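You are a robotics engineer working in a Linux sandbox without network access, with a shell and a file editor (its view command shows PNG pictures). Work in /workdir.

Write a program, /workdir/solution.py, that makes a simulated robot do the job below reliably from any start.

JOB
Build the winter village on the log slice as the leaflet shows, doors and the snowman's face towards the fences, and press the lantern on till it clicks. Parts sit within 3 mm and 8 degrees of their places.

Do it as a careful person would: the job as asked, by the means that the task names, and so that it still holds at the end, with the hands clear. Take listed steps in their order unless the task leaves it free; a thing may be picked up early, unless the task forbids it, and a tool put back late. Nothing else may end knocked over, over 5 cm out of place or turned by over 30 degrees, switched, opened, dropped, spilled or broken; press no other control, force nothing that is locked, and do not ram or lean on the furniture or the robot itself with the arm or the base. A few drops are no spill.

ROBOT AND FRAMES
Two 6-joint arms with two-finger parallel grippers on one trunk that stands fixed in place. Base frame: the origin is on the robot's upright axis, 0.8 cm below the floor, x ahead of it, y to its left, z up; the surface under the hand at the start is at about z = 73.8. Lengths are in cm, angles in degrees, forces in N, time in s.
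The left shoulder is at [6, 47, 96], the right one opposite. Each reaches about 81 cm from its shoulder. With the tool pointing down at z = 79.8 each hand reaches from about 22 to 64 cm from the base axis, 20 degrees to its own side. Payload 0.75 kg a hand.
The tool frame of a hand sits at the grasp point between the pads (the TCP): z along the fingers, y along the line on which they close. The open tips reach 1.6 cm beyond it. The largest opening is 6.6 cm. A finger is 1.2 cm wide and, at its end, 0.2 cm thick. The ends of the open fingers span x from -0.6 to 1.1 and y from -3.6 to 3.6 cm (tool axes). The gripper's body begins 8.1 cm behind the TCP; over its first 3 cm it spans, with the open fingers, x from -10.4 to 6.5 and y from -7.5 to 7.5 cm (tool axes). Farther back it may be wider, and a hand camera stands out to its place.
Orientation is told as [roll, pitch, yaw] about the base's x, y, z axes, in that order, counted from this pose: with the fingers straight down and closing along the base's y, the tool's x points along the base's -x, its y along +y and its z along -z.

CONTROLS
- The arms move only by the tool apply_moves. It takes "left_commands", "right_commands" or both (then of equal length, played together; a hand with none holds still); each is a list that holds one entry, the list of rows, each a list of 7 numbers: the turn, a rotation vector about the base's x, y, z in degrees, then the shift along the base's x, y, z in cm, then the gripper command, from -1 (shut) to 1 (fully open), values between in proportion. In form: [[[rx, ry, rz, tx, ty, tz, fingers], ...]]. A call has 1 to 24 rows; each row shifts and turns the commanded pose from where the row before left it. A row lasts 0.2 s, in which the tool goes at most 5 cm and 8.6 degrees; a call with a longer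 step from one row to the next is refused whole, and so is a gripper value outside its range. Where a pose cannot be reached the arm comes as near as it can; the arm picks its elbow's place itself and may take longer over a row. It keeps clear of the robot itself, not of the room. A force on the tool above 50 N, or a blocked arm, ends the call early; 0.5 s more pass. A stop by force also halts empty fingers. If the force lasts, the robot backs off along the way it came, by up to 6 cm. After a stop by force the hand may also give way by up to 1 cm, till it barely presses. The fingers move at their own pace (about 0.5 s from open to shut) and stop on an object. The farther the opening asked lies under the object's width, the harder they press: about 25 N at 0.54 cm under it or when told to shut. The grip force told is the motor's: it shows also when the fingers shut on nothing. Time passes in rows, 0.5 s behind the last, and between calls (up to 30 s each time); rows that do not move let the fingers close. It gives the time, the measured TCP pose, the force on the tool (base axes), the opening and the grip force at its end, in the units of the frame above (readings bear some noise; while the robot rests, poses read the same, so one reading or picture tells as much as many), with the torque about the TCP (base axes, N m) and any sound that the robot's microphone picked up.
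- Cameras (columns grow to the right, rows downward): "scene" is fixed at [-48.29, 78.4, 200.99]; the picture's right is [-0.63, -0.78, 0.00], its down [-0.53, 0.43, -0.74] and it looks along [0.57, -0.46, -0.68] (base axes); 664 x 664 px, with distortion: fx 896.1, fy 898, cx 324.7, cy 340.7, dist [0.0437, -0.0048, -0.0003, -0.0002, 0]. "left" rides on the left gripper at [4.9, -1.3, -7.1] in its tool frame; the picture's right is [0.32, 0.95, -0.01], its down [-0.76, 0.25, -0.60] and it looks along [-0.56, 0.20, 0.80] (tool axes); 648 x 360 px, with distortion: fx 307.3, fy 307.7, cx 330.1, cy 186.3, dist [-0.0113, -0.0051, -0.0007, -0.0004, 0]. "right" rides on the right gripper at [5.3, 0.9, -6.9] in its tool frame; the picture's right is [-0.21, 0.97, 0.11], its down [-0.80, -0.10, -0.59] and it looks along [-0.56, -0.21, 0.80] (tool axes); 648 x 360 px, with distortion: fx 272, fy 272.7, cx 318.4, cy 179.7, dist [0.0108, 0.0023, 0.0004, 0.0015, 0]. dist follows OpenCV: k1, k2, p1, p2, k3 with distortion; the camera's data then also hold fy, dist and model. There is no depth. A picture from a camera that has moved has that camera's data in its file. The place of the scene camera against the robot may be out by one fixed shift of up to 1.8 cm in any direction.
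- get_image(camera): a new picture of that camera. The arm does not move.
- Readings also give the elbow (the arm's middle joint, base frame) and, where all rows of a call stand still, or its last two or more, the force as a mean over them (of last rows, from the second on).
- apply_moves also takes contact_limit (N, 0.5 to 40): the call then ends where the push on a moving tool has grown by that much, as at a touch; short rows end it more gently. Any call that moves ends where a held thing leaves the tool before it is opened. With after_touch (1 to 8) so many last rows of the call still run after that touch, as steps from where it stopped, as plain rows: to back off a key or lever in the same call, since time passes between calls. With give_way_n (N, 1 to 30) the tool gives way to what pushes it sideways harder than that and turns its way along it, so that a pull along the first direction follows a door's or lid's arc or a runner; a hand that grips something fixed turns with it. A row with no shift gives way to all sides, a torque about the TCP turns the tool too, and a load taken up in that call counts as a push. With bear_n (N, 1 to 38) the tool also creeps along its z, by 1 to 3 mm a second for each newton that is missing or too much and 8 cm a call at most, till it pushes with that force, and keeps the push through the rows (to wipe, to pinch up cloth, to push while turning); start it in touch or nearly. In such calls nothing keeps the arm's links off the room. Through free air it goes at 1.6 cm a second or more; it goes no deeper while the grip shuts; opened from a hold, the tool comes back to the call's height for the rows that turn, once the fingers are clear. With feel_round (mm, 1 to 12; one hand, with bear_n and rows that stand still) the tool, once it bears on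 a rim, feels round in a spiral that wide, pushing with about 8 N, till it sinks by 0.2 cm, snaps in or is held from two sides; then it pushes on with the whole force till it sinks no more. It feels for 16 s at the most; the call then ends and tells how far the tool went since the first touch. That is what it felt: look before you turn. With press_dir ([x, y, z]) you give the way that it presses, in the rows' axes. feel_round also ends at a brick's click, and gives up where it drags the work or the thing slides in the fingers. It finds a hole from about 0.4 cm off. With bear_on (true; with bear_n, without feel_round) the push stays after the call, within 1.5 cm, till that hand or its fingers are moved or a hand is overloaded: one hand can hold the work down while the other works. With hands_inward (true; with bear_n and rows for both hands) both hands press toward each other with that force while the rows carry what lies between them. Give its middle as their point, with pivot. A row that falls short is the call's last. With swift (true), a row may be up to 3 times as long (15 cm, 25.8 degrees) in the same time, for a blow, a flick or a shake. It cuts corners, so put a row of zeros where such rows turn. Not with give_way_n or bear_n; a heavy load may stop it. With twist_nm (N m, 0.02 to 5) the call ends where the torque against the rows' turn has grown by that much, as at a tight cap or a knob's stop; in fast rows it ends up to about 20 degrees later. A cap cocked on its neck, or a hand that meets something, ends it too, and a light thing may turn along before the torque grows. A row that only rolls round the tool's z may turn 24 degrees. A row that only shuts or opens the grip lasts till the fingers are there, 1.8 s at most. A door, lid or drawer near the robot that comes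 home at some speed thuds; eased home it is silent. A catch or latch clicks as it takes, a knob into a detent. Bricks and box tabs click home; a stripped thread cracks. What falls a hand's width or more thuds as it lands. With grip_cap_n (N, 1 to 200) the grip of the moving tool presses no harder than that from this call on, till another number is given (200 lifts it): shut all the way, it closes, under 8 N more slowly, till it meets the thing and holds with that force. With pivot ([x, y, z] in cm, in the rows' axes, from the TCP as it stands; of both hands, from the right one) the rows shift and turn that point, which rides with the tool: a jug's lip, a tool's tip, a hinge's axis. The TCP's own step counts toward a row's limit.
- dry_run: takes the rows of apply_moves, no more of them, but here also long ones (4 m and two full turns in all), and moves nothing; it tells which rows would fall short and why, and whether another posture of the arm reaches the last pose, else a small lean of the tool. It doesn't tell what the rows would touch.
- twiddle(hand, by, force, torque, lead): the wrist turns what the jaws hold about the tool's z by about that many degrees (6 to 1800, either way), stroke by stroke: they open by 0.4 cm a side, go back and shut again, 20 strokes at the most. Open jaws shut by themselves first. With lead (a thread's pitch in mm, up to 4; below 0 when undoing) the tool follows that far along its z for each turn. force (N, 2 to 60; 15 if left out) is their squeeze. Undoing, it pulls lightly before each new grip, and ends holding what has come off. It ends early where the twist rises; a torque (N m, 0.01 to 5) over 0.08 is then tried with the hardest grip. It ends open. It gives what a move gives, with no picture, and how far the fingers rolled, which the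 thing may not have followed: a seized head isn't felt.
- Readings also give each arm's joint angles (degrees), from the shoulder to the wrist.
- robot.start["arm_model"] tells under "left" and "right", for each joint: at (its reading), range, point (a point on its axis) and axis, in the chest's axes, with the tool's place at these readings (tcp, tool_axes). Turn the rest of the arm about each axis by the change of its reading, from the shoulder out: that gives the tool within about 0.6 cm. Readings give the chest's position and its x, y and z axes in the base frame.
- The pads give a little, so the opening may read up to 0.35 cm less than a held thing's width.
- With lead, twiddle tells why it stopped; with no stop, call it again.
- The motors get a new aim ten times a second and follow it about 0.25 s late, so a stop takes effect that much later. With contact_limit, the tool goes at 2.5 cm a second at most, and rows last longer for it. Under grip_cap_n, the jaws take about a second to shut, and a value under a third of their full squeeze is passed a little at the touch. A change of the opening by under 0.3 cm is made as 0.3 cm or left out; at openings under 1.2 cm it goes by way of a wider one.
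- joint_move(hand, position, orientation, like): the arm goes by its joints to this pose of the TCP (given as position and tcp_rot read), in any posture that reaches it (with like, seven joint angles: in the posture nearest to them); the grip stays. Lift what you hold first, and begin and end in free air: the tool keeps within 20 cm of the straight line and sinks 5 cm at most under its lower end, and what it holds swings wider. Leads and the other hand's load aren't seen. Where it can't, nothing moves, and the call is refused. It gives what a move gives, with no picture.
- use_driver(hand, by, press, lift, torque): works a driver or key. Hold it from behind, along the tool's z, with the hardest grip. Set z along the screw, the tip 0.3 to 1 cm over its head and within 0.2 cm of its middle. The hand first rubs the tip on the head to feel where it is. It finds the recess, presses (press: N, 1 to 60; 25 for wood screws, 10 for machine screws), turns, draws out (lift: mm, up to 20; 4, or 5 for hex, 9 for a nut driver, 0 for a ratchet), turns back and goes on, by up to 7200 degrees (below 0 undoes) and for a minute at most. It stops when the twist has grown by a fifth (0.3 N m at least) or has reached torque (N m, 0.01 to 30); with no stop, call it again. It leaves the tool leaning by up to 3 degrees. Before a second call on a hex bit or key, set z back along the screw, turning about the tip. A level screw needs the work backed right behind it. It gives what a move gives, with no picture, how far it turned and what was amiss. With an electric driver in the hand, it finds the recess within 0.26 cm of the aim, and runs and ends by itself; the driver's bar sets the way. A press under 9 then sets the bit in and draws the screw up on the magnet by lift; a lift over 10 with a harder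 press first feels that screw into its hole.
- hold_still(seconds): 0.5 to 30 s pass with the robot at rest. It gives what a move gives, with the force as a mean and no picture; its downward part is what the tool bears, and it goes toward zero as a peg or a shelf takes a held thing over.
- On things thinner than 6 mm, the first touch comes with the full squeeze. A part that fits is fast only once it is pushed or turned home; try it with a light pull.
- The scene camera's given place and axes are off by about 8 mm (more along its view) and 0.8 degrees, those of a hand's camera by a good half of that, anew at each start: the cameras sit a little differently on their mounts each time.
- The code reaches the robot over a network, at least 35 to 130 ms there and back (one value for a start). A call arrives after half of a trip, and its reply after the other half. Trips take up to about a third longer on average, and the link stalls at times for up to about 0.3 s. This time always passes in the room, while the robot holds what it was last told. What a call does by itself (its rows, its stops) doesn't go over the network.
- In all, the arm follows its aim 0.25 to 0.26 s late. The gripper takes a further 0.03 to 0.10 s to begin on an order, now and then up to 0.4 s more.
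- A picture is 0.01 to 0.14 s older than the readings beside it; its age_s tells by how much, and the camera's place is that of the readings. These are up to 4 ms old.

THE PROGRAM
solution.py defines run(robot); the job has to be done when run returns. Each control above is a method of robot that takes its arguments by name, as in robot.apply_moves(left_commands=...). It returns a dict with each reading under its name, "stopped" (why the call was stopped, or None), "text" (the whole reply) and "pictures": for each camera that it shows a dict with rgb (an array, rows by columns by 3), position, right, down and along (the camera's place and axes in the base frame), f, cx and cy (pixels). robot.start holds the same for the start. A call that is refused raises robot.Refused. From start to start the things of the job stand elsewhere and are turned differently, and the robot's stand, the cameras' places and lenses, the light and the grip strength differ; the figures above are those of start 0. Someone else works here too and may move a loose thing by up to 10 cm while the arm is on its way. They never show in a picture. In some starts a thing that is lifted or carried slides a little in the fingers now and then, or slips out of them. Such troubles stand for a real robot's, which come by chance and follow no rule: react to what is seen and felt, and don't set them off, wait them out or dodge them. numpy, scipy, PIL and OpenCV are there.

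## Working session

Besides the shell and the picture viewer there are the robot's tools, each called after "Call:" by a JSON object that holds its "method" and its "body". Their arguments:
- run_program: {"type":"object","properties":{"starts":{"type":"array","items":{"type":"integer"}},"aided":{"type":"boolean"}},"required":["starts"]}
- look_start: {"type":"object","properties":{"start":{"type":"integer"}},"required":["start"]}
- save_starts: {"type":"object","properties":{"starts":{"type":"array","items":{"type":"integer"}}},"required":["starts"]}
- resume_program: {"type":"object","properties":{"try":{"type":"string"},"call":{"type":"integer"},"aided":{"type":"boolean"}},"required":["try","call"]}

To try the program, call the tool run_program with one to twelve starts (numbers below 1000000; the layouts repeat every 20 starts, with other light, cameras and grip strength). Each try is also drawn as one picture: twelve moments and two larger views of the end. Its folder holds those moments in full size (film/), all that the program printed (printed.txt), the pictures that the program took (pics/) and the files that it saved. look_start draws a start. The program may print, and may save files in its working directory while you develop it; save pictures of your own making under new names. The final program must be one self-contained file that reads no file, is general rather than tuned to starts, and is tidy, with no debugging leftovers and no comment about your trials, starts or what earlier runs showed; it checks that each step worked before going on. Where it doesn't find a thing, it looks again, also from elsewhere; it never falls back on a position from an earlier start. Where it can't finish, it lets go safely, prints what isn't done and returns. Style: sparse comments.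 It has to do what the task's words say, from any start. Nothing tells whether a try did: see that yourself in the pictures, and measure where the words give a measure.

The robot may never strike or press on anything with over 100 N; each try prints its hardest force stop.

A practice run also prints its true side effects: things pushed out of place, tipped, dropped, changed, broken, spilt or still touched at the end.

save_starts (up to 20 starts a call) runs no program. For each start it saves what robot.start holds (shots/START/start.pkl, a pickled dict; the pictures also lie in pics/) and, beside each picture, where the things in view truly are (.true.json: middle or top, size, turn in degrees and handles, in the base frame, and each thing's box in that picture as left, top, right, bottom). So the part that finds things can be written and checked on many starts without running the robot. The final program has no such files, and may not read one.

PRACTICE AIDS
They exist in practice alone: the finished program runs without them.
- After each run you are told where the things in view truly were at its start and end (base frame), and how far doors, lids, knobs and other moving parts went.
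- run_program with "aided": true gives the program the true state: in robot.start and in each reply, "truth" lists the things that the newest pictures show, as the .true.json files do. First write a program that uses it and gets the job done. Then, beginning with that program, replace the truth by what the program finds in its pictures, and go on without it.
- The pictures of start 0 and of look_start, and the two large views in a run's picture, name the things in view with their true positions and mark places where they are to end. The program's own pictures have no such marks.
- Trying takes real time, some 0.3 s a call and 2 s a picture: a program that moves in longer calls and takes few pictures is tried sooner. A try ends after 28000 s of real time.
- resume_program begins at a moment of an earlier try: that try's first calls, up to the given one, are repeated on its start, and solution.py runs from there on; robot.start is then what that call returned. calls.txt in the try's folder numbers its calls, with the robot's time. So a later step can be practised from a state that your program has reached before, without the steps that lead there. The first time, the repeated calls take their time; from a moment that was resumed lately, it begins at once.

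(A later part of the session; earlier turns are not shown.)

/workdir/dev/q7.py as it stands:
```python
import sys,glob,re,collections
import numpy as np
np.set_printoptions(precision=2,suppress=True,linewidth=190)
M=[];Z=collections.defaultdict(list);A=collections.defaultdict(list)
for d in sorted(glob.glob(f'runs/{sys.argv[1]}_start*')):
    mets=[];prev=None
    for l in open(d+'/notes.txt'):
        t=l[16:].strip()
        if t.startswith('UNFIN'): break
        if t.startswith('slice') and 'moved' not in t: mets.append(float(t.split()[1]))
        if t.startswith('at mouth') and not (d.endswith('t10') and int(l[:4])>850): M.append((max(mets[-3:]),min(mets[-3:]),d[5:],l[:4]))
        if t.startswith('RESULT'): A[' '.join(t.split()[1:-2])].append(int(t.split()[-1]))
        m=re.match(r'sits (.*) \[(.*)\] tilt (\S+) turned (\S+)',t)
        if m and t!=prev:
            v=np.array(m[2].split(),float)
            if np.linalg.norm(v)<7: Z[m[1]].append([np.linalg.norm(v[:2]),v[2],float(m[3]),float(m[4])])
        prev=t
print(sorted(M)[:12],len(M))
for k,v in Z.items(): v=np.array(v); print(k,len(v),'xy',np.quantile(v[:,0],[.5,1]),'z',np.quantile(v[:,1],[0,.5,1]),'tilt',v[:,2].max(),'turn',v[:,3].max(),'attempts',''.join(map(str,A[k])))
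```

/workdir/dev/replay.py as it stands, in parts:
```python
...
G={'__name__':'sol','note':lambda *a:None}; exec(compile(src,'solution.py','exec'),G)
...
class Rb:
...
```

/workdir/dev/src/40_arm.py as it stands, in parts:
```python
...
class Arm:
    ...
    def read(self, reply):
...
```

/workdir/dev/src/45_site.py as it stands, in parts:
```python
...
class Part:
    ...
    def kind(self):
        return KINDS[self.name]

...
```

```bash
cd /workdir && cat dev/src/55_plan.py dev/src/60_handle.py
```

```text
# ---------------------------------------------------------------- planning

@functools.cache
def own_costs(name):
    """Cost of each grasp of a part as such; the hand must not meet the part anywhere else."""
    shape, kind = SHAPES[name], KINDS[name]
    costs = np.zeros(kind.grasps.shape[:3]) + kind.costs[:, None]
    for hold, width in enumerate(kind.widths):
        points = hand_points(width)
        distance = shape.distance(carried(kind.grasps[0, hold], points)) - np.where(points[:, 2] < -5, 0.4, -0.15)
        costs[:, hold, distance.min(-1) < 0] = 0 if name == 'snowman head' else np.inf
    if name == 'snowman head':
        beside_nose = abs(kind.turns[:, 0, 0])
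        costs += np.where(beside_nose > 0.75, np.inf, 2 * beside_nose ** 2)[:, None, None]
    return costs


def grasp_costs(arm, relief, name, pose):
    """Cost of each grasp by which an arm might hold a part at a pose: by turn, grip and lean."""
    kind = KINDS[name]
    tools = pose @ kind.grasps
    slant = np.arccos(np.clip(-tools[..., 2, 2], -1, 1))
    costs = own_costs(name) + (slant / (22 * DEG)) ** 2 + 3 * np.maximum(tools[..., 2, 0], 0)
    costs += 30 * np.maximum(abs(tools[..., 2, 1]) - 0.14, 0)
    costs[(slant > 72 * DEG) | (abs(tools[..., 2, 1]) > 0.5)] = np.inf
    for hold, span in enumerate(kind.spans):
        usable = np.isfinite(costs[:, hold])
        T = tools[:, hold][usable]
        usable[usable] = arm.reaches(T) & arm.reaches(raised(T, 7))
        costs[:, hold][~usable] = np.inf
        T = tools[:, hold][usable]
        points = carried(T, hand_points(min(span + 1.4, WIDEST)))
        sight = carried(T, np.linspace(TIP, arm.mount()[:3, 3], 9)[2:])
        costs[:, hold][usable] += (np.where(relief.gap(points, 0.2) < 0.03, np.inf, 0) + 3 * (relief.gap(points, 0.6) < 0.03)
                                   + (relief.gap(points, 1.4) < 0.03) + 2 * (relief.gap(sight, 0.6) < 0) + arm.tightness(T))
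    return costs


def entries(arm, place, pose):
    """The ways in which a part may slide into its place, each with the tilt that makes a corner catch."""
    kind = KINDS[place.name]
    outward = unit((pose[:3, 3] - arm.shoulder) @ pose[:3, :2])
    if kind.round:
        ways = turn(2, np.array([30, -60, 120, -150]) * DEG)[:, :2, :2] @ outward
        tilts = ways * 4 * DEG * (place.base is None)
    else:
        ways = grid([place.side] if place.side else [-1, 1], [-1, 1])
        ways = ways[np.argsort(-ways @ outward)]
        tilts = ways * np.clip(0.15 / kind.joint, 3 * DEG, 6 * DEG) * (-1 if place.base else 1)
    return [(np.r_[way, 0], np.r_[-tilt[1], tilt[0], 0]) for way, tilt in zip(ways, tilts)]


def entry_costs(arm, relief, place, S):
    """Cost of each grasp for each of the entries."""
    pose, depth = place.pose(S), KINDS[place.name].depth
    tilted = [grasp_costs(arm, relief, place.name, pose @ motion([*tilt, 0, 0, depth])) + 0.7 * rank
              for rank, (_, tilt) in enumerate(entries(arm, place, pose))]
    return (grasp_costs(arm, relief, place.name, pose) + tilted) / 2


def free_spots(site, relief, part, place):
    """Level spots, clear of other things, on the way from a part to its place."""
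    spots = carried(site.mat, grid(np.arange(-35, 35.1, 0.5), np.arange(-13, 13.1, 0.5), [0]))
    spots[:, 2] = Relief(site.ground()).height(spots)
    edges = Relief(list(carried(site.slice, SLICE_POINTS)[:, None]) + [site.post_hole])
    room = np.sum([relief.height(spots, margin) < spots[:, 2] + 0.1 for margin in (3.8, 5, 6.4)], 0)
    free = (room > 0) & (edges.height(spots, 2.2) == 0)
    detour = length(spots - part.middle) + length(spots - place.pose(site.slice)[:3, 3]) - 8 * room
    return spots[free][peaks(spots[free], -detour[free], 7, 7)]


Move = collections.namedtuple('Move', 'cost arm grasp grip turned rest entries')


def plan(site, part, place):
    """The first move of the cheapest way to its place; where need be, the part rests in between."""
    kind, relief = part.kind, site.relief(part)

    def costs_at(pose):
        return np.array([grasp_costs(arm, relief, part.name, pose) for arm in site.arms])

    def best_turn(costs):
        return costs if kind.mark else costs.min(-3, keepdims=True)

    start = costs_at(part.pose)
    by_entry = np.array([entry_costs(arm, relief, place, site.slice) for arm in site.arms])
    stops, costs, onward = [None], [by_entry.min(1)], np.zeros(1)
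    upright = part.pose[2, 2] > 0.9
    if not upright or np.min(start + best_turn(costs[0])) > 9:
        attitudes = np.concatenate([turn(2, np.arange(0, 360 if kind.mark else 360 / len(kind.turns), 30) * DEG)]
                                   + [headings[::2] for headings in rests(part.name)[1:] if not upright])
        stops += [shift(spot) @ attitude for spot in free_spots(site, relief, part, place) for attitude in attitudes]
        costs += [costs_at(pose) for pose in stops[1:]]
        ends = best_turn(np.array(costs)).reshape(len(stops), -1)
        lying = 15 * np.array([pose[2, 2] < 0.9 for pose in [part.pose, *stops[1:]]])
        onward = np.r_[lying[0], np.full(len(stops) - 1, np.inf)]
        for _ in range(3):
            by_rest = np.min((ends + onward[:, None])[1:], 0, initial=np.inf)
            onward[1:] = 5 + np.min(ends[1:] + np.minimum(by_rest, ends[0] + lying[1:, None]), 1)
    totals = start + best_turn(np.array(costs)) + onward[:, None, None, None, None]
    stop, arm, side, hold, lean = np.unravel_index(totals.argmin(), totals.shape)
    last = side if kind.mark else costs[stop][arm, :, hold, lean].argmin()
    ways, ranks = entries(site.arms[arm], place, place.pose(site.slice)), by_entry[arm, :, last, hold, lean]
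    ways = [ways[index] for index in np.argsort(ranks) if ranks[index] < ranks.min() + 8]
    return Move(totals.min(), site.arms[arm], kind.grasps[side, hold, lean], hold, kind.turns[last - side], stops[stop], ways)


def next_move(site, place):
    """The loose part that is easiest to bring to a place, or is in the way there, and the first move with it."""
    return min(((part, plan(site, part, place)) for part in site.loose() if part.name == place.name),
               key=lambda option: option[1].cost - 100 * site.bears(option[0]))


def hardship(site, S):
    """How much too hard the rest of the job would be, were the slice at S."""
    trial, total = copy.copy(site), 0
    trial.parts, trial.places = [copy.copy(part) for part in site.parts], leaflet()
    trial.move_slice(S)
    for place, real in zip(trial.places, site.places):
        if real.part:
            place.part = trial.parts[site.parts.index(real.part)]
        else:
            place.part, move = next_move(trial, place)
            place.part.pose = place.pose(S)
            total += np.clip(move.cost, 9, 40) - 9
    return total


def best_drag(site):
    """Where to start and end a drag of the slice that is worth while, or None. The slice stays near its home."""
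    bores = [place for place in site.places if place.name in ('snowman body', 'lamp post') and not place.part]
    now = hardship(site, site.slice) if bores and not site.clicked else 0
    if now < 8:
        return None
    beside = Relief([hull for part in site.loose() if not site.bears(part) for hull in part.hulls()])
    best = (now - 6, None)
    for place, angle in itertools.product(bores, np.arange(120, 241, 30) * DEG):
        bore = place.pose(site.slice)[:3, 3] + 0.15 * UP
        step = (site.home[:3, 3] + 3.9 * turn(2, angle)[:3, 0] - site.slice[:3, 3]) * [1, 1, 0]
        lever = bore - site.slice[:3, 3]
        spin = np.cross(lever, step)[2] / 9.5 ** 2
        S = nudged(site.slice, [0, 0, spin, *step])
        if abs(wrap(heading(S) - heading(site.home))) < 20 * DEG and not beside.height(carried(S, SLICE_POINTS), 1.4).any():
            pull = place.pose(S)[:3, 3] + 0.15 * UP - bore
            slack = KINDS[place.name].joint[0] / 2 - 0.6
            best = min(best, (hardship(site, S), [bore, bore + pull + slack * unit(pull)]), key=lambda option: option[0])
    note('  hardship', now, best)
    return best[1]


# ---------------------------------------------------------------- handling

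def withdraw(arm, part, opening):
    """Opens the fingers and lifts them clear of the part."""
    arm.set_fingers(opening)
    arm.load = None
    arm.go(raised(arm.tool, 1), raised(arm.tool, max(part.top + 3 - arm.tool[2, 3], 2)), pace=1.5, trust=1)


def fit_hold(site, arm, margin=0.05):
    """Looks how the held part sits in the fingers; it may have slid or swung between them. Gives the view."""
    part, (whole,) = arm.load, colour_code(site, [arm.look()])
    part.pose = arm.tool @ arm.hold
    views, axes = site.focused([whole], part), np.kron(np.eye(2), arm.tool[:3, :3])
    firm, loose = (axes / np.square(np.multiply(spread, [DEG] * 3 + [1] * 3)) @ axes.T
                   for spread in ([.8, 1, 1, .04, .04, .03], [1.5, 8, 1.5, .25, .05, .25]))
    T, _, met = fit(views, part.shape.edges, part.pose, firm, [4, 3, 2], arm.tool @ arm.first_hold)
    slides = [fit(views, part.shape.edges, raised(T, height), loose, [8, 6, 4, 3, 2]) for height in (0, .4, .8, -.35, -.7, -1.05)]
    scores = [share - 0.08 * length((slid - T)[:3, 3]) for slid, _, share in slides]
    note('   hold met %.2f slid %.2f w %.2f' % (met, max(scores), arm.width), change(arm.first_hold, inverse(arm.tool) @ T) / ([DEG] * 3 + [.1] * 3), change(inverse(arm.tool) @ T, inverse(arm.tool) @ slides[np.argmax(scores)][0]) / ([DEG] * 3 + [.1] * 3))
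    if max(scores) > max(met + margin, 0.45):
        note('  SLID')
        T = slides[np.argmax(scores)][0]
        arm.first_hold = inverse(arm.tool) @ T
    part.pose, arm.hold = T, inverse(arm.tool) @ T
    return whole.without(part.hulls())


def pick(site, part, move):
    """Takes a part up. False if it is not there or the fingers miss it."""
    arm, kind, grasp = move.arm, part.kind, move.grasp
    opening = arm.opening = min(kind.spans[move.grip] + 1.6, WIDEST)
    tool = part.pose @ grasp
    above = max(part.top + 3 - tool[2, 3], 5)
    # a leaning hand sees the part only from farther back
    outlook = shift(above * (UP + max(-tool[2, 0], 0) * tool[:3, 0] * [1, 1, 0])) @ tool
    site.travel(arm, raised(outlook, max(1 - site.relief().gap(carried(outlook, hand_points(opening)), 1), 0)))
    for heights, spans in (((above, 2), (0.4, 1.5)), ((1.05, 0.05), (0.4,)), ((), ())):
        if not track(site, part, colour_code(site, [arm.look()]), firmness(.3, 3, .15, .04), spans) and heights:
            withdraw(arm, part, opening)
            return False
        if heights:
            arm.go(*(raised(part.pose @ grasp, height) for height in heights))
    miss = change(arm.tool, part.pose @ grasp)[3:]
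    if length(miss) > 0.2:
        arm.go(part.pose @ grasp)
    hold = inverse(arm.tool) @ part.pose
    arm.set_fingers(0, 4)
    note('  gripped', arm.width, 'miss', miss * 10, change(arm.tool, part.pose @ grasp)[3:] * 10)
    if abs(arm.width + 0.1 - kind.widths[move.grip]) > 0.4:
        withdraw(arm, part, opening)
        return False
    # the pads centre the part and square it up
    off = change(np.eye(4), shift(-TIP) @ hold @ grasp @ shift(TIP)) * [0, 1, kind.round, 1, 0, 1]
    arm.load, arm.hold = part, shift(TIP) @ motion(off) @ shift(-TIP) @ inverse(grasp)
    arm.first_hold = arm.hold
    if arm.go(raised(arm.tool, 1.2), pace=0.6, trust=1):
        arm.go(raised(arm.tool, 2.5))
    if arm.still_holds():
        fit_hold(site, arm, 0.02)
    return arm.still_holds()


def touch_down(arm):
    """Lowers the hand till what it holds is borne."""
    for _ in range(4):
        height = arm.tool[2, 3]
        arm.go(raised(arm.tool, -0.3), pace=0.3, trust=0)
        note('  touched', (height - arm.tool[2, 3]) * 10, arm.force)
        if height - arm.tool[2, 3] < 0.15:
            return


def set_down(site, arm, pose):
    """Rests the held part at a pose."""
    site.travel(arm, raised(pose, 3) @ inverse(arm.hold))
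    for height in (0.7, 0.1):
        if not arm.still_holds():
            return
        fit_hold(site, arm)
        arm.go(raised(pose, height) @ inverse(arm.hold), pace=0.4)
    touch_down(arm)


class Entry:
    """One try at putting the held part home: a corner first, sideways to the walls, then down.

    Each further try comes from another side and sweeps a longer way.
    """

    def __init__(self, site, place, move, attempt):
        self.site, self.place, self.move, self.arm, self.attempt = site, place, move, move.arm, attempt
        self.depth, self.sees_slice = KINDS[place.name].depth, False
        self.way, self.tilt = move.entries[attempt % len(move.entries)]
        if self.tilt.any():
            self.start = -(0.19 + 0.04 * min(attempt, 5)) * self.way
        else:
            self.start = 0.06 * min(attempt // 2, 3) * turn(2, 2.4 * attempt)[:3, 0]

    def aim(self, height, aside, tilted=1):
        """The tool's pose that has the part at a height over the mouth of its place."""
        near = motion([*tilted * self.tilt, *aside[:2], self.depth + height])
        return self.place.seat(self.site.slice) @ near @ self.move.turned @ inverse(self.arm.hold)

    @property
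    def offset(self):
        return (inverse(self.place.seat(self.site.slice)) @ self.arm.tool @ self.arm.hold)[:3, 3] - self.depth * UP

    def approach(self):
        site, arm, base = self.site, self.arm, self.place.base
        if self.attempt:
            arm.go(raised(arm.tool, 1), self.aim(2.8, self.start - 0.5 * self.way), pace=0.8, trust=1)
        else:
            site.travel(arm, self.aim(4, self.start - 0.6 * self.way))
        views = []
        for height, back in ((1.4, 0.25), (0.45, 0.04), (None, 0)):
            if not arm.still_holds():
                return False
            views.append(fit_hold(site, arm))
            self.sees_slice |= site.track_slice(views[-2:]) > 0.3
            if base:
                track(site, base.part, views, firmness(.3, .5, .05, .03), ())
            if height:
                arm.go(self.aim(height, self.start - back * self.way), pace=0.6)
        miss = self.offset - self.start
        if length(miss[:2]) > 0.13 or miss[2] > 0.65:
            arm.go(self.aim(0.3, self.start), pace=0.3)
        note('  at mouth', miss * 10, (self.offset - self.start) * 10, 'way', self.way[:2], change(self.aim(0, self.start), arm.tool)[:3] / DEG)
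        return self.sees_slice

    def slide_in(self):
        arm, start = self.arm, self.start
        if not self.tilt.any():
            for height in (-0.15, -0.5):
                arm.go(self.aim(height, start), pace=0.15, trust=0)
                note('  pecked', self.offset * 10, arm.force)
            return
        end = 0.08 * self.way - start / 2
        arm.go(self.aim(-0.15, start), self.aim(-0.2, end), self.aim(-0.45, end), pace=0.12, trust=0)
        note('  slid in', self.offset * 10, arm.force)
        if self.offset[2] > -0.3 and np.min(self.offset[:2] * np.sign(self.way[:2])) < 0.12:
            arm.go(raised(arm.tool, 0.02), self.aim(self.offset[2] - 0.05, end + 0.18 * self.way),
                   self.aim(-0.5, end + 0.09 * self.way), pace=0.12, trust=0)
            note('  pushed', self.offset * 10, arm.force)
        if self.offset[2] > -0.3 and length(self.offset[:2]) < 0.2:
            self.wiggle(-0.5, 1)

    def wiggle(self, height, tilted):
        arm, middle = self.arm, self.aim(height, self.offset / 2, tilted)
        circle = [motion([0, 0, 0.025 * np.sin(1.5 * a), *0.15 * turn(2, a)[:2, 0], 0]) for a in np.arange(1, 9) * np.pi / 4]
        arm.go(*middle @ arm.hold @ circle @ inverse(arm.hold), middle, pace=0.5, trust=0)
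        note('  wiggled', self.offset * 10, arm.force)

    def run(self):
        """True if the part is down in its place."""
        arm = self.arm
        if not self.approach():
            return False
        self.slide_in()
        if self.offset[2] > -0.22 or not arm.still_holds():
            return False
        arm.go(self.aim(-self.depth - 0.2, self.offset / 2, 0), pace=0.35, trust=0)
        note('  down', (self.offset + self.depth * UP) * 10, arm.force)
        if self.offset[2] < -0.15 - self.depth:
            touch_down(arm)
        elif 0.12 - self.depth < self.offset[2] < -0.22:
            self.wiggle(-self.depth - 0.35, 0)
        if not arm.still_holds():
            return False
        fit_hold(self.site, arm)
        return self.offset[2] < 0.25 - self.depth or self.place.name == 'lantern' and self.site.clicked


def insert(site, place, move):
    """Tries to put the held part home. False if that fails and the hand still holds it."""
    for attempt in range(8):
        entry = Entry(site, place, move, attempt)
        if entry.run() or not move.arm.still_holds():
            note(' RESULT', place.name, 'attempt', attempt)
            return True
        if not entry.sees_slice:
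            break
    note(' RESULT', place.name, 'attempt', 9)
    return False


def carry(site, part, place, move):
    """Makes one move of a plan. False if it is not known where the part then is."""
    arm, origin = move.arm, part.pose
    if pick(site, part, move):
        if move.rest is not None:
            set_down(site, arm, move.rest @ move.turned)
        elif not insert(site, place, move):
            set_down(site, arm, origin)
    if not arm.load:
        return False
    held = arm.still_holds()
    if not held:
        note(' DROPPED')
    withdraw(arm, part, part.kind.spans[move.grip] + 1.2)
    return held


def fingertip_poses(site, points, width, *without):
    """The arm and the poses, as upright as can be, that bring the fingertips to each of the points."""
    relief, found = site.relief(*without), []
    for arm in site.arms:
        angles = grid(np.arange(0, 360, 10) * DEG, np.arange(-50, 51, 5) * DEG)
        poses = tool_pose(np.array(points)[:, None], *angles.T) @ shift(-TIP)
        free = arm.reaches(poses) & arm.reaches(raised(poses, 7)) & (relief.gap(carried(raised(poses, 0.8), hand_points(width)), 1) > 0)
        costs = np.where(free.all(0), (angles[:, 1] / (15 * DEG)) ** 2 + arm.tightness(poses).max(0), np.inf)
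        found.append((costs.min(), arm, poses[:, costs.argmin()]))
    cost, arm, poses = min(found, key=lambda option: option[0])
    if not np.isfinite(cost):
        raise Unfinished('no hand gets at the spot')
    return arm, poses


def press_home(site, lantern):
    """Presses on the lantern's cap with the fingertips, harder step by step, till it clicks."""
    arm, (touch,) = fingertip_poses(site, carried(lantern.pose, 2.05 * UP[None]), 3, lantern)
    touch = inverse(shift(lantern.middle)) @ touch
    arm.opening = 3
    site.travel(arm, shift(lantern.middle + 3.5 * UP) @ touch)
    for height in (1.8, 0.8):
        if not track(site, lantern, colour_code(site, [arm.look()]), firmness(.3, 1, .1, .04)):
            return
        arm.go(shift(lantern.middle + height * UP) @ touch, pace=0.6)
    arm.set_fingers(0.8)
    arm.go(shift(lantern.middle - 0.15 * UP) @ touch, pace=0.2, trust=0)
    goal = shift(lantern.middle) @ touch @ shift(TIP)
    for _ in range(15):
        tip = arm.tool @ shift(TIP)
        rates = change(tip, arm.tool_at(arm.q + 1e-4 * np.eye(6)) @ shift(TIP)).T * 1e4
        miss = change(tip, goal)
        note('  press', -miss[3:] * 10, arm.force, arm.width)
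        if arm.clicked or arm.reply['stopped'] or length(miss[3:]) > 0.8:
            break
        arm.lean_on(0.6 * np.linalg.solve(rates, miss * [1, 1, 1, 1, 1, 0]) - 0.35 * rates[5] / (rates[5] @ rates[5]))
    arm.lean_on(-arm.strain)
    note('  press eased', change(goal, arm.tool @ shift(TIP))[3:] * 10, arm.force, arm.width)
    withdraw(arm, lantern, 3.6)


def draw_near(site):
    """Drags the slice a little by the fingertips in a bore, if that brings its places within reach. False if not."""
    way = best_drag(site)
    if way is None:
        return False
    arm, (start, end) = fingertip_poses(site, way, 0)
    arm.opening = 0
    site.travel(arm, raised(start, 4))
    for height in (1.5, 0):
        arm.go(raised(start, height), pace=0.6, trust=0.5 * (height > 0))
    arm.go(end, pace=0.4, trust=0)
    note('  dragged', way, change(end, arm.tool)[3:] * 10)
    arm.go(shift(0.4 * unit(way[0] - way[1])) @ arm.tool, raised(arm.tool, 4), trust=1)
    sight_slice(site)
    note('  slice moved', change(site.home, site.slice) / ([DEG] * 3 + [1] * 3))
    return True
```

```bash
cd /workdir && cat dev/src/35_find.py; cat dev/rec.py; grep -n "tower" runs/014_start39/notes.txt | head -40
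```

```text
# ---------------------------------------------------------------- finding parts

# brightness, redness and blueness against the mat's colour (logarithms), then their spreads
PAINTS = {
    'white': (.15, .22, .05, .32, .055, .06), 'wood': (0, .31, -.11, .45, .09, .12),
    'red': (-.55, 1.05, .08, .35, .38, .25), 'brown': (-.45, .47, -.08, .4, .12, .09),
    'blue': (-.55, -.13, .44, .36, .15, .14), 'teal': (-.9, -.15, .14, .45, .15, .07),
    'fir': (-1.15, .08, -.09, .48, .075, .06), 'black': (-1.0, .13, .06, .32, .09, .06),
    'yellow': (-.3, .35, -.5, .3, .11, .25), 'mat': (-.3, .005, -.012, .33, .03, .03),
}


def paint_table(views):
    """For each colour code of one camera, the chance of each paint; common colours are background."""
    codes = np.concatenate([view.codes[view.work > 0][::5] for view in views])
    common = np.bincount(codes, minlength=3 * 32 ** 3).reshape(3, -1)
    common = common / (common.sum(1, keepdims=True) + 1)
    levels = grid(*[np.arange(4, 256, 8)] * 3) + 15
    tones = np.log(levels) @ [[1 / 3, 1, 0], [1 / 3, -1, -1], [1 / 3, 0, 1]]
    tones -= np.median(tones[codes[codes // 32 ** 3 == 1] - 32 ** 3], 0)
    common[0] *= tones[:, 0] > np.quantile(tones[codes[codes < 32 ** 3], 0], 0.6) - 0.5
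    common[1] *= tones[:, 1] < 0.1
    mean, spread = np.hsplit(np.array(list(PAINTS.values())), 2)
    chance = (1 + np.sum(((tones[:, None] - mean) / spread) ** 2, 2) / 10) ** -6.5
    chance *= 32 / spread.prod(1) / levels.prod(1)[:, None]
    total = chance.sum(1) + 2 / levels.prod(1)
    table = chance / (total + common)[..., None]
    table[..., -1] = chance[:, -1] / total
    return np.float32(table).reshape(-1, len(PAINTS))


def find_mat(views, S):
    """The pose of the green mat's top, turned about like the slice."""
    spots = grid(np.arange(-45, 45.1, 0.4), np.arange(-22, 22.1, 0.4), [MAT])
    beside = carried(S, grid(np.r_[-30:-19, 20:31], np.arange(-7, 8), [MAT]))
    greens = []
    for view in views:
        redness = np.log((view.smooth[..., 0] + 15) / (view.smooth[..., 1] + 15))
        greens.append(np.float32((redness < np.quantile(sample(redness, view.pixels(beside)), 0.2) + 0.18) - 0.15) * view.clear)
    best = (-np.inf, None)
    for T in S @ turn(2, np.arange(-35, 36) * DEG):
        votes = sum(sample(green, view.pixels(carried(T, spots))) for view, green in zip(views, greens))
        votes = cv2.blur(votes.reshape(226, 111), tuple(np.int32(5 * MAT_HALF[::-1])), borderType=cv2.BORDER_CONSTANT)
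        if votes.max() > best[0]:
            best = (votes.max(), T @ shift(spots[votes.argmax()]))
    return best[1]


@functools.cache
def probes(shape):
    """Points just inside and outside a shape, with what each paint counts for there."""
    names = np.array(list(PAINTS))
    own = np.clip([6 * np.mean(shape.paints == name) for name in names], 0, 1)
    inner, outer = shape.skin - 0.25 * shape.normals, shape.skin + 0.7 * shape.normals
    inside = np.flatnonzero((shape.distance(inner) < -0.15) & np.isin(shape.paints, names))[:40]
    outside = np.flatnonzero((shape.distance(outer) > 0.5) & (outer[:, 2] > 0))[:40]
    dark = np.isin(names, ['black', 'fir', 'teal', 'brown'])
    own = np.maximum(own, 0.5 * dark * (own[dark].max() > 0.9))
    weights = np.maximum(shape.paints[inside, None] == names, 0.4 * own) - 0.25 * (own < 0.1)
    return np.r_[inner[inside], outer[outside]], np.r_[weights, np.tile(-0.8 * own, (40, 1))]


def paint_votes(views, points, weights):
    """The weighted paints that the views show at sets of points, as a mean for each set."""
    kinds, kind = np.unique(np.float32(weights), axis=0, return_inverse=True)
    points = np.float32(points)
    total, seen = np.zeros(points.shape[:-1], np.float32), np.float32(0.7)
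    for view in views:
        pixels = view.pixels(points)
        clear = sample(view.clear, pixels, cv2.INTER_NEAREST)
        if kinds.tobytes() not in view.tables:
            view.tables[kinds.tobytes()] = view.tables[None] @ kinds.T
        total += clear * view.tables[kinds.tobytes()][sample(view.codes, pixels, cv2.INTER_NEAREST), kind.ravel()]
        seen = seen + clear
    return np.mean(total / seen, -1)


def likeness(views, shape, poses):
    """How well the colours in and around a shape fit at each of the poses, up to about 0.6."""
    points, weights = probes(shape)
    return 2 * paint_votes(views, carried(poses, points), weights)


def best_views(views, point, count):
    seeing = [view for view in views if sample(view.clear, view.pixels(point[None]))[0]]
    return sorted(seeing, key=lambda view: length(view.pose[:3, 3] - point))[:count]


def edge_presence(view, pixels, across):
    rise, run = (length(sample(view.smooth, pixels + step) - sample(view.smooth, pixels - step))
                 for step in (across, across[:, ::-1] * [1, -1]))
    return np.clip((rise - 2 * run - 6) / 25, 0, 1) * sample(view.clear, pixels)


def outline_score(views, shape, T):
    """Share of the outline along which the pictures have an edge that runs the same way."""
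    present, seen = 0, 10
    for view in views:
        pixels, across = across_edges(view, *shape.edges(view, T, creases=False))
        present += edge_presence(view, pixels, 1.5 * across).sum()
        seen += np.count_nonzero(sample(view.clear, pixels))
    return present / seen


def slide_to_edges(views, shape, T, span):
    """The pose within span cm of T, on the same level, whose outline meets the most edges."""
    steps = np.linspace(-span, span, 9)
    moves = nudged(T, grid([0], [0], steps[::2] / 4, steps, steps, [0])) @ inverse(T)
    scores = np.zeros(len(moves))
    for view in views:
        points, tangents, outward = shape.edges(view, T, creases=False)
        every = len(points) // 40 + 1
        across = across_edges(view, points[::every], tangents[::every], outward[::every])[1]
        across *= max(1.5, span / 5 * view.focal[0] / length(view.pose[:3, 3] - T[:3, 3]))
        scores += edge_presence(view, view.pixels(carried(moves, points[::every])), across).sum(1)
    return moves[np.argmax(scores)] @ T


def peaks(points, scores, apart, count):
    order, found = np.argsort(-scores), []
    while len(order) and len(found) < count:
        found.append(order[0])
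        order = order[length(points[order] - points[order[0]]) > apart]
    return found


def judge(views, shape, T):
    return max(likeness(views, shape, T), 0) ** 0.5 * outline_score(views, shape, T)


def candidates(views, shape, spots, attitudes, count=4):
    """The likeliest poses of a shape that rests on one of the spots, each with its score."""
    body = carried(attitudes[0], shape.corners)
    column = np.linspace(.15, .7, 5)[:, None] * body[:, 2].max() * UP
    ring = column + (length(body[:, :2]).max() + 1) * turn(2, np.arange(5) * 144 * DEG)[:, :3, 0]
    outside = probes(shape)[1][-5:]
    rough = paint_votes(views, spots[:, None] + np.r_[column, ring], np.r_[-outside, outside])
    leads = []
    for spot in spots[peaks(spots, rough, 2, 4 * count)]:
        chosen = best_views(views, spot + column[2], 8)
        if chosen:
            for step in (0.9, 0.5, 0.25):
                around = spot + step * grid([-1, 0, 1], [-1, 0, 1], [0])
                scores = likeness(chosen, shape, shift(around)[:, None] @ attitudes)
                spot = around[scores.max(1).argmax()]
            leads.append((spot, scores.max(0), chosen))
    found = []
    for index in peaks(np.array([lead[0] for lead in leads]), np.array([lead[1].max() for lead in leads]), 1, count):
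        spot, scores, chosen = leads[index]
        poses = [slide_to_edges(chosen, shape, shift(spot) @ attitudes[best], 0.8) for best in np.argsort(-scores)[:4]]
        T = max(poses, key=lambda T: outline_score(chosen, shape, T))
        T = fit(chosen, shape.edges, T, firmness(.3, 10, .3, .08), [4, 3, 2])[0]
        found.append((judge(chosen, shape, T), T))
    return found


import pickle as _pickle, time as _time, os as _os
cv2.setNumThreads(1)
class Recorder:
    def __init__(s, robot):
        s.r = robot; s.start = robot.start; s.Refused = robot.Refused; s.n = 0; s.truth = {}
        s.f = open('log.pkl', 'wb'); _pickle.dump(('start', {}, robot.start), s.f); s.t = 0
    def __getattr__(s, name):
        def call(**k):
            try:
                o = getattr(s.r, name)(**k)
            except s.Refused as e:
                _pickle.dump((name, k, str(e)), s.f); s.n += 1; note('REFUSED', e); raise
            _pickle.dump((name, k, o), s.f); s.f.flush(); s.n += 1; s.t = o.get('time_s', s.t); s.last = o
            extra = [l for l in o['text'].split('\n') if not l.startswith(('left_', 'right_', 'time_s', 'chest', 'taken')) and 'allow a turn' not in l and 'stops so far' not in l]
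            if extra: note('  SAYS', ' | '.join(extra))
            return o
        return call
_R = None; _N = None
def note(*a):
    global _N
    if _N is None: _N = open('notes.txt', 'w')
    with np.printoptions(precision=2, suppress=True, linewidth=200):
        print('%4d %5.0f %4.0f' % (_R.n, _R.t, _time.process_time()), *[('%.2f' % x if isinstance(x, (float, np.floating)) else x) for x in a], file=_N, flush=True)
_run = run
def run(robot):
    global _R
    _R = Recorder(robot)
    try:
        _run(_R)
    except Exception:
        import traceback; note(traceback.format_exc()); print('CRASH')
8:  93   152    8   found tower 1.45 [60.64 35.43 75.09]
9:  93   152    8    front tower lead 0.00 0.20 0.00
10: 104   176   10   search tower 4 1.58 (array([60.6 , 35.41, 75.08]), np.float64(0.9999962189981477))
13: 104   176   11    front tower lead 0.00 0.20 0.00
146: 266   434   30 PLAN tower left cost 1.12 grip 0 lean 10.00 
147: 268   438   31    track tower met 0.81 judge 1.20 [ 0.19 -0.13 -0.11  0.36  0.55 -0.33]
148: 270   440   31    track tower met 0.78 judge 1.05 [-0.08 -0.02 -0.17  0.    0.21  0.07]
149: 272   441   31    track tower met 0.78 judge 0.88 [-0.12  0.04  0.13  0.07  0.06  0.25]
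162: 287   462   31  RESULT tower attempt 0
164: 293   471   31    track tower met 0.71 judge 0.62 [-0.44  0.13  0.58  0.53  0.06 -1.08]
165: 293   471   31   sits tower [ 0.45  0.24 -1.27] tilt 0.32 turned 0.06
232: 366   580   34    track tower met 0.66 judge 0.78 [ 0.08  0.09  0.06 -0.06 -0.16  0.  ]
235: 368   582   34    track tower met 0.63 judge 0.88 [ 0.15  0.05 -0.15 -0.06 -0.12 -0.  ]
238: 370   583   34    track tower met 0.64 judge 0.76 [ 0.11 -0.02 -0.15 -0.05  0.06 -0.  ]
```

```bash
cd /workdir && python3 dev/q7.py 014; for d in runs/014_*; do echo $d $(grep -c snap $d/notes.txt) $(cat $d/printed.txt | head -3); done; grep -h "front \(tower\|church\|cottage\)" runs/01[2-4]_*/notes.txt | awk '{print $3,$4,$5,$6,$7,$8}' | sort -k1,1 -k3,3n | awk '{a[$2]=a[$2]" "$4} END{for(k in a) print k, a[k]}' | head
```

```text
[(0.47, 0.0, '014_start38', ' 543'), (0.58, 0.38, '014_start38', ' 289'), (0.61, 0.51, '014_start38', ' 199'), (0.64, 0.41, '014_start38', ' 280'), (0.67, 0.57, '014_start25', ' 300'), (0.68, 0.5, '014_start34', ' 646'), (0.69, 0.55, '014_start25', ' 307'), (0.7, 0.38, '014_start39', ' 738'), (0.7, 0.5, '014_start28', ' 730'), (0.7, 0.62, '014_start38', ' 607'), (0.7, 0.67, '014_start39', ' 767'), (0.7, 0.69, '014_start25', ' 175')] 273
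fence 48 xy [0.65 1.47] z [-0.58  0.43  0.86] tilt 2.9 turn 0.72 attempts 010000100120001000000100
cottage 12 xy [0.23 0.54] z [-0.72 -0.53 -0.17] tilt 1.57 turn 0.68 attempts 000000000000
church 12 xy [0.44 0.65] z [-0.61 -0.22  0.07] tilt 0.81 turn 0.89 attempts 001010000002
tower 12 xy [0.47 0.96] z [-1.37 -1.05 -0.77] tilt 0.38 turn 1.03 attempts 100000000100
brown roof 24 xy [0.66 1.25] z [-0.63 -0.07  0.34] tilt 0.61 turn 0.8 attempts 002000000011
blue roof 24 xy [0.61 1.25] z [-0.83 -0.29  0.43] tilt 1.75 turn 0.7 attempts 003000100000
spire 24 xy [0.44 0.95] z [-1.25 -0.76 -0.03] tilt 1.19 turn 4.56 attempts 000000000000
snowman body 16 xy [0.2  1.84] z [-1.85 -0.82  1.2 ] tilt 5.67 turn 2.34 attempts 2000001000090
snowman head 16 xy [0.44 0.72] z [-1.3  -1.   -0.49] tilt 1.86 turn 6.25 attempts 0000000200100100
hat 24 xy [0.37 1.33] z [-1.52 -0.99 -0.52] tilt 1.12 turn 2.41 attempts 000010010000
lamp post 12 xy [0.45 0.73] z [-0.69 -0.42 -0.19] tilt 0.31 turn 2.58 attempts 000002100000
lantern 11 xy [0.43 0.73] z [0.18 0.52 0.83] tilt 0.95 turn 1.95 attempts 020000001000
lamp 24 xy [0.33 0.63] z [-0.71 -0.29  0.18] tilt 0.49 turn 4.79 attempts 
fir 48 xy [0.51 1.74] z [-0.7  -0.01  0.82] tilt 2.51 turn 2.64 attempts 01001000000000000401100001
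spruce 48 xy [0.65 1.42] z [-0.31  0.72  1.68] tilt 2.38 turn 2.29 attempts 000201200010100002001000
runs/014_start22 1
runs/014_start23 1
runs/014_start25 1
runs/014_start28 1
runs/014_start30 1
runs/014_start32 1
runs/014_start33 1
runs/014_start34 1
runs/014_start36 1
runs/014_start37 1
runs/014_start38 1
runs/014_start39 1
front  lead lead lead lead lead lead lead lead lead lead lead lead lead lead lead lead lead lead lead lead lead lead lead lead lead lead lead lead lead lead lead lead lead lead lead lead lead lead lead lead lead lead lead lead lead lead lead lead lead lead lead lead lead lead lead lead lead lead lead lead lead lead lead lead lead lead lead lead lead lead lead lead lead lead lead lead lead lead lead lead lead lead lead
```

```bash
cd /workdir && for n in tower church cottage; do echo $n; grep "front $n" runs/01[2-4]_*/notes.txt | awk '{split($1,a,"/"); printf "%s:%s/%s ", substr(a[2],10), $8, $9} END{print ""}'; done; echo head; grep "front snow" runs/014_*/notes.txt | awk '{split($1,a,"/"); printf "%s:%s/%s/%s ", substr(a[2],10), $9, $10, $11} END{print ""}'; cat dev/u1.py; cat dev/replay.py
```

```text
tower
0:0.58/0.64 1:0.50/0.53 10:0.39/0.59 11:0.07/0.27 11:0.27/0.47 14:0.41/0.61 15:0.37/0.38 18:0.42/0.46 3:0.32/0.52 4:0.32/0.52 6:0.62/0.63 7:0.17/0.37 9:0.57/0.63 22:0.51/0.50 23:0.47/0.53 25:0.15/0.20 25:0.33/0.53 28:0.00/0.20 28:0.22/0.42 28:0.37/0.57 30:0.62/0.62 32:0.50/0.56 33:0.44/0.64 34:0.44/0.64 36:0.46/0.50 37:0.37/0.57 38:0.47/0.47 39:0.00/0.20 39:0.00/0.20 
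church
0:0.42/0.62 1:0.19/0.20 10:0.21/0.20 11:0.61/0.62 14:0.53/0.52 15:0.22/0.20 18:0.19/0.20 3:0.48/0.52 3:0.52/0.56 4:0.42/0.62 6:0.44/0.45 7:0.21/0.20 9:0.41/0.61 22:0.57/0.59 23:0.48/0.54 25:0.34/0.36 28:0.32/0.52 30:0.20/0.20 32:0.20/0.20 33:0.20/0.20 34:0.50/0.51 36:0.21/0.20 37:0.46/0.66 38:0.19/0.20 39:0.55/0.57 
cottage
0:0.20/0.20 1:0.30/0.33 10:0.20/0.20 11:0.28/0.48 14:0.29/0.49 14:0.24/0.44 14:0.22/0.42 15:0.22/0.20 18:0.22/0.20 3:0.21/0.20 4:0.21/0.20 6:0.20/0.20 7:0.00/-0.01 7:0.20/0.20 9:0.31/0.33 22:0.38/0.40 23:0.23/0.21 23:0.20/0.20 23:0.19/0.20 25:0.25/0.25 28:0.35/0.35 30:0.21/0.20 32:0.36/0.36 33:0.21/0.20 34:0.29/0.49 36:0.36/0.33 37:0.23/0.20 38:0.20/0.20 39:0.33/0.31 
head
22:0.61/0.63/-54.00 22:0.41/0.44/3.00 23:0.45/0.46/75.00 23:0.22/0.28/6.00 25:0.51/0.53/-123.00 25:0.46/0.52/-93.00 25:0.56/0.60/3.00 25:0.48/0.56/0.00 25:0.40/0.42/3.00 28:0.43/0.45/147.00 28:0.43/0.49/3.00 30:0.36/0.37/-156.00 30:0.46/0.50/3.00 32:0.39/0.40/-141.00 32:0.52/0.58/0.00 33:0.47/0.49/-120.00 33:0.46/0.50/3.00 34:0.54/0.56/-81.00 34:0.52/0.54/3.00 36:0.48/0.49/153.00 36:0.51/0.56/3.00 37:0.43/0.44/90.00 37:0.29/0.32/6.00 37:0.28/0.31/6.00 37:0.30/0.35/6.00 37:0.24/0.29/6.00 37:0.25/0.29/6.00 38:0.55/0.56/30.00 38:0.49/0.55/3.00 39:0.52/0.54/99.00 39:0.34/0.36/108.00 39:0.49/0.56/-3.00 39:0.38/0.42/3.00 
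import pickle, numpy as np, cv2, glob, json, sys, time
np.set_printoptions(precision=2,suppress=True,linewidth=190)
def loadlog(run):
    out=[]
    with open(f'/workdir/runs/{run}/log.pkl','rb') as f:
        while True:
            try: out.append(pickle.load(f))
            except Exception: break
    return out
def mont(ims,n,fn='/workdir/tmp/a.jpg'):
    ims=[np.uint8(np.clip(i,0,255)) for i in ims]
    while len(ims)%n: ims.append(np.zeros_like(ims[0]))
    cv2.imwrite(fn,np.vstack([np.hstack(ims[i:i+n]) for i in range(0,len(ims),n)])[...,::-1],[cv2.IMWRITE_JPEG_QUALITY,92])
def loadall(fn):
    out=[]
    with open(fn,'rb') as f:
        while True:
            try: out.append(pickle.load(f))
            except Exception: break
    return out
def asview(d):
    v=View.__new__(View); v.__dict__.update(d); v.clear=v.frame.copy(); v.K=np.array([[v.focal[0],0,v.middle[0]],[0,v.focal[1],v.middle[1]],[0,0,1]]); v.smooth=cv2.GaussianBlur(np.float32(v.rgb),(0,0),.7); return v
def crop(v,c,half,size=320,gamma=.8):
    p=v.pixels(c); h=half*v.focal[0]/((c-v.pose[:3,3])@v.pose[:3,2]); k=size/2/h
    A=np.array([[-k,0,size/2+k*p[0]],[0,-k,size/2+k*p[1]]])
    return cv2.warpAffine(np.uint8(255*(v.rgb/255.)**gamma),A,(size,size),flags=cv2.INTER_CUBIC),A
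for f in sorted(glob.glob('/workdir/dev/src/*.py')): exec(compile(open(f).read(),f,'exec'))
NAMES={'white church':'church','white tower':'tower','red cottage':'cottage','blue church roof':'blue roof','brown cottage roof':'brown roof','blue spire':'spire','tall green fir':'fir','small teal spruce':'spruce','snowman body':'snowman body','snowman head':'snowman head','top hat':'hat','lamp post':'lamp post','short picket fence':'fence','yellow lantern':'lantern'}
def overlay(v,sh,T,size=300,zoom=1.1,draw=True,gamma=.8):
    H=sh.corners[:,2].max(); im,A=crop(v,carried(T,np.array([[0,0,H/2]]))[0],length(sh.corners-[0,0,H/2]).max()*zoom,size,gamma)
    if draw:
        for q in v.pixels(sh.edges(v,T)[0])@A[:,:2].T+A[:,2]: cv2.circle(im,tuple(np.rint(q).astype(int).tolist()),0,(255,0,255))
    return im
def loadset(run):
    S,parts,V=pickle.load(open(f'tmp/set_{run}.pkl','rb')); V=[asview(d) for d in V]
    for v in V: v.encode(S)
    for f in {v.focal[0] for v in V}:
        U=[v for v in V if v.focal[0]==f]; tb=paint_table(U)
        for v in U: v.table=tb
    return S,parts,V
def note(*a): print(*a)
class R: pass
def truth_of(s):
    out=[]
    for f in glob.glob(f'shots/{s%20}/pics/*.true.json'):
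        j=json.load(open(f))
        for t in (j if isinstance(j,list) else j['things']):
            if not any(u['name']==t['name'] and length(np.subtract(u['centre'],t['centre']))<1 for u in out): out.append(t)
    return out
def loadviews(run):
    S,V=pickle.load(open(f'runs/{run}/views.pkl','rb')); V=[asview(d) for d in V]; s=int(run.split('start')[1])
    r=R(); r.start=pickle.load(open(f'shots/{s%20}/start.pkl','rb')); site=Site.__new__(Site); site.arms=[Arm(r,n) for n in('left','right')]; site.slice=S; site.parts=[]
    for v in V: v.arm=site.arms[v.arm=='right']
    site.views=V; site.mat=find_mat(V[::2],S); colour_code(site,V)
    tr=truth_of(s); lg=tr[0]; G=S@inverse(shift([*lg['centre'][:2],lg['foot_top_z'][1]])@turn(2,lg['yaw']*DEG))
    parts=[(NAMES[t['name']],G@shift([*t['centre'][:2],t['foot_top_z'][0]])@turn(2,t['yaw']*DEG)@shift([0,.36*('head' in t['name']),0])) for t in tr if t['name'] in NAMES]
    return site,parts,V
class FakeArm: pass
def loadsnaps(run):
    S=loadall(f'runs/{run}/snaps.pkl'); tb=pickle.load(open(f'runs/{run}/tables.pkl','rb')); arms={}
    for n in tb: a=arms[n]=FakeArm(); a.name=n; a.tables={None:tb[n]}; a.load=None
    for s in S: s['A']=arms[s['arm']]
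    return {s['n']:s for s in S}
def snapview(s):
    if 'v' not in s:
        v=s['v']=asview(s['view']); v.clear=s['view']['clear']; v.arm=s['A']; v.encode(s['slice'],s['mat']); v.tables=v.arm.tables
    return s['v']
def snapsite(s):
    site=Site.__new__(Site); site.slice,site.mat=s['slice'],s['mat']; site.parts=[Part(*p) for p in s['parts']]; site.places=leaflet(); site.arms=[]; return site
def sub(f,a,b):
    f=glob.glob('/workdir/dev/src/'+f+'*')[0]; s=open(f).read(); assert s.count(a)==1,(f,a,s.count(a)); open(f,'w').write(s.replace(a,b))
def topview(site,k=5,tag=''):
    im=np.full((85*k,130*k,3),255,np.uint8); P=lambda p:np.int32(np.c_[(65-p[:,1])*k,(85-p[:,0])*k])
    for h,c in [(h,(0,150,0)) for h in site.ground()[1:]]+[(np.concatenate(p.hulls()),(200,0,0)) for p in site.parts]: cv2.polylines(im,[cv2.convexHull(P(h))],True,c)
    for p in site.parts: cv2.putText(im,p.name.split()[-1][:4],tuple(P(p.middle[None])[0].tolist()),0,.38,(0,0,0))
    for q in P(carried(site.slice,SLICE_POINTS)): cv2.circle(im,tuple(q.tolist()),0,(0,0,0))
    for a in site.arms:
        c=tuple(P(a.shoulder[None])[0].tolist()); cv2.circle(im,c,4,(0,0,255)); cv2.circle(im,c,60*k,(150,150,255))
    cv2.putText(im,str(tag),(5,20),0,.7,(0,0,0))
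    return im
def showsnaps(run,ns,size=300,zoom=1.3,cols=4,S=None,draw=True):
    S=S or loadsnaps(run); keys=sorted(S); ims=[]
    for n in ns:
        s=S[n]; nx=S[keys[min(keys.index(n)+1,len(keys)-1)]]; v=snapview(s)
        if s['load'] is not None: p=Part(s['parts'][s['load']][0],v.tool@s['hold'])
        elif s['part'] is not None: p=Part(*s['parts'][s['part']])
        else: p=None
        im=overlay(v,p.shape,p.pose,size,zoom,draw) if p else cv2.resize(v.rgb[::-1,::-1][:,144:504],(size,size))
        im=np.ascontiguousarray(im); cv2.putText(im,str(n),(3,14),0,.5,(255,255,0)); ims.append(im)
    mont(ims,cols); return S
def truecentre(s,p,far=3):
    lg=[t for t in s['truth'] if t['name']=='log slice']
    if lg: lg=lg[0]; truecentre.G=s['slice']@inverse(shift([*lg['centre'][:2],lg['foot_top_z'][1]])@turn(2,lg['yaw']*DEG))
    c=[(carried(truecentre.G,np.array([t['centre']]))[0],t) for t in s['truth'] if NAMES.get(t['name'])==p.name]
    c=[x for x in c if length(x[0]-p.middle)<far]
    return c[0] if c else (None,None)
"""python3 dev/replay.py RUN: replays the run's own solution.py on its log and dumps snapshots (snaps.pkl)."""
import sys, pickle, numpy as np, os, inspect
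run=sys.argv[1]; os.chdir(f'/workdir/runs/{run}')
src=open('solution.py').read().split('import pickle as _pickle')[0]
G={'__name__':'sol','note':lambda *a:None}; exec(compile(src,'solution.py','exec'),G)
f=open('log.pkl','rb'); out=open('snaps.pkl','wb')
class Refused(Exception): pass
class Rb:
    Refused=Refused; n=0
    def __init__(s): s.start=pickle.load(f)[2]
    def __getattr__(s,name):
        def call(**k):
            nm,kk,o=pickle.load(f); Rb.n+=1; assert nm==name,(Rb.n,nm,name); Rb.last=o
            if isinstance(o,str): raise Refused(o)
            return o
        return call
SITE=[]
_init=G['Site'].__init__
def init(s,r): SITE.append(s); _init(s,r)
G['Site'].__init__=init
_look=G['Arm'].look
def look(a):
    v=_look(a); s=SITE[0]; st=inspect.stack(0)
    part=next((fr.frame.f_locals['part'] for fr in st if fr.function=='assemble' and 'part' in fr.frame.f_locals),None)
    pickle.dump(dict(n=Rb.n,arm=a.name,where=[fr.function for fr in st[1:-2]],view={k:getattr(v,k) for k in('focal','middle','rgb','frame','clear','pose','q','width','tool')},
        hold=a.hold,load=a.load and s.parts.index(a.load) if a.load in s.parts else None,part=s.parts.index(part) if part in s.parts else None,slice=s.slice,mat=s.mat,parts=[(p.name,p.pose) for p in s.parts],truth=Rb.last.get('truth'),
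        cal=(a.errors,a.fitted_mount,a.given_mount,a.strain,a.shoulder)),out)
    return v
G['Arm'].look=look
try: G['run'](Rb())
except EOFError: pass
pickle.dump({a.name:a.tables.get(None) for a in SITE[0].arms},open('tables.pkl','wb'))
print(run,Rb.n)
```

```bash
cd /workdir && df -h . | tail -1 && du -sh runs && cat > dev/replay2.py <<'EOF'
import sys
src=open('/workdir/dev/replay.py').read().replace("try: G['run']","""
_track=G['track']
def track(site,part,views,*a):
    r=_track(site,part,views,*a)
    if inspect.stack(0)[1].function=='check' and part.kind.mark and not part.kind.round:
        G['note']=lambda *a:print(run,Rb.n,*[round(x,2) if isinstance(x,float) else x for x in a]); p=part.pose
        G['face_front'](site,part,views); part.pose=p; G['note']=lambda *a:None
    return r
G['track']=track
try: G['run']""")
exec(src)
EOF
(ls runs | grep 014_ | OMP_NUM_THREADS=1 OPENBLAS_NUM_THREADS=1 xargs -P2 -n1 python3 dev/replay2.py) 2>&1 | tail -70
```

```text
/dev/vda        252G   21G   61G  26% /
19G	runs
014_start22 185    front cottage lead 0.26 0.46 0.0
014_start22 212    front church lead 0.31 0.51 0.0
014_start22 246    front tower lead 0.27 0.47 0.0
014_start22 684
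014_start23 197    front cottage lead 0.14 0.2 0.0
014_start23 228    front cottage lead 0.11 0.31 0.0
014_start23 256    front church lead 0.26 0.46 0.0
014_start23 284    front tower lead 0.2 0.4 0.0
014_start23 731
014_start25 184    front cottage lead 0.21 0.41 0.0
014_start25 222    front church lead 0.37 0.57 0.0
014_start25 246    front tower lead 0.41 0.61 0.0
014_start25 273    front tower lead 0.28 0.48 0.0
014_start25 798
014_start28 195    front cottage lead 0.19 0.39 0.0
014_start28 219    front church lead 0.35 0.55 0.0
014_start28 251    front church lead 0.34 0.54 0.0
014_start28 299    front tower lead 0.2 0.4 0.0
014_start28 333    front tower lead 0.31 0.51 0.0
014_start28 784
014_start32 194    front cottage lead 0.16 0.36 0.0
014_start32 218    front church lead 0.14 0.2 0.0
014_start32 250    front church lead 0.36 0.56 0.0
014_start32 274    front tower lead 0.13 0.33 0.0
014_start32 306    front tower lead 0.31 0.51 0.0
014_start32 727
014_start30 192    front cottage lead 0.17 0.23 0.0
014_start30 217    front cottage lead 0.15 0.35 0.0
014_start30 253    front church lead 0.33 0.53 0.0
014_start30 276    front tower lead 0.4 0.6 0.0
014_start30 302    front tower lead 0.27 0.47 0.0
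014_start30 752
014_start33 174    front cottage lead 0.23 0.43 0.0
014_start33 199    front cottage lead 0.0 0.2 0.0
014_start33 227    front church lead 0.26 0.46 0.0
014_start33 257    front tower lead 0.35 0.55 0.0
014_start33 857
014_start34 201    front cottage lead 0.17 0.37 0.0
014_start34 225    front church lead 0.14 0.2 0.0
014_start34 258    front church lead 0.31 0.51 0.0
014_start34 282    front tower lead 0.18 0.38 0.0
014_start34 315    front tower lead 0.25 0.45 0.0
014_start34 757
014_start36 174    front cottage lead 0.15 0.2 0.0
014_start36 207    front cottage lead 0.17 0.37 0.0
014_start36 234    front church lead 0.34 0.54 0.0
014_start36 261    front tower lead 0.27 0.47 0.0
014_start36 871
014_start37 187    front cottage lead 0.26 0.46 0.0
014_start37 214    front cottage lead 0.09 0.29 0.0
014_start37 239    front church lead 0.25 0.45 0.0
014_start37 264    front tower lead 0.39 0.59 0.0
014_start37 299    front tower lead 0.13 0.33 0.0
014_start37 927
014_start38 181    front cottage lead 0.09 0.11 0.0
014_start38 208    front cottage lead 0.16 0.36 0.0
014_start38 236    front church lead 0.35 0.55 0.0
014_start38 262    front tower lead 0.32 0.52 0.0
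014_start38 662
014_start39 194    front cottage lead 0.25 0.45 0.0
014_start39 221    front cottage lead 0.21 0.41 0.0
014_start39 266    front church lead 0.28 0.48 0.0
014_start39 293    front tower lead 0.0 0.2 90.0
014_start39 850
```

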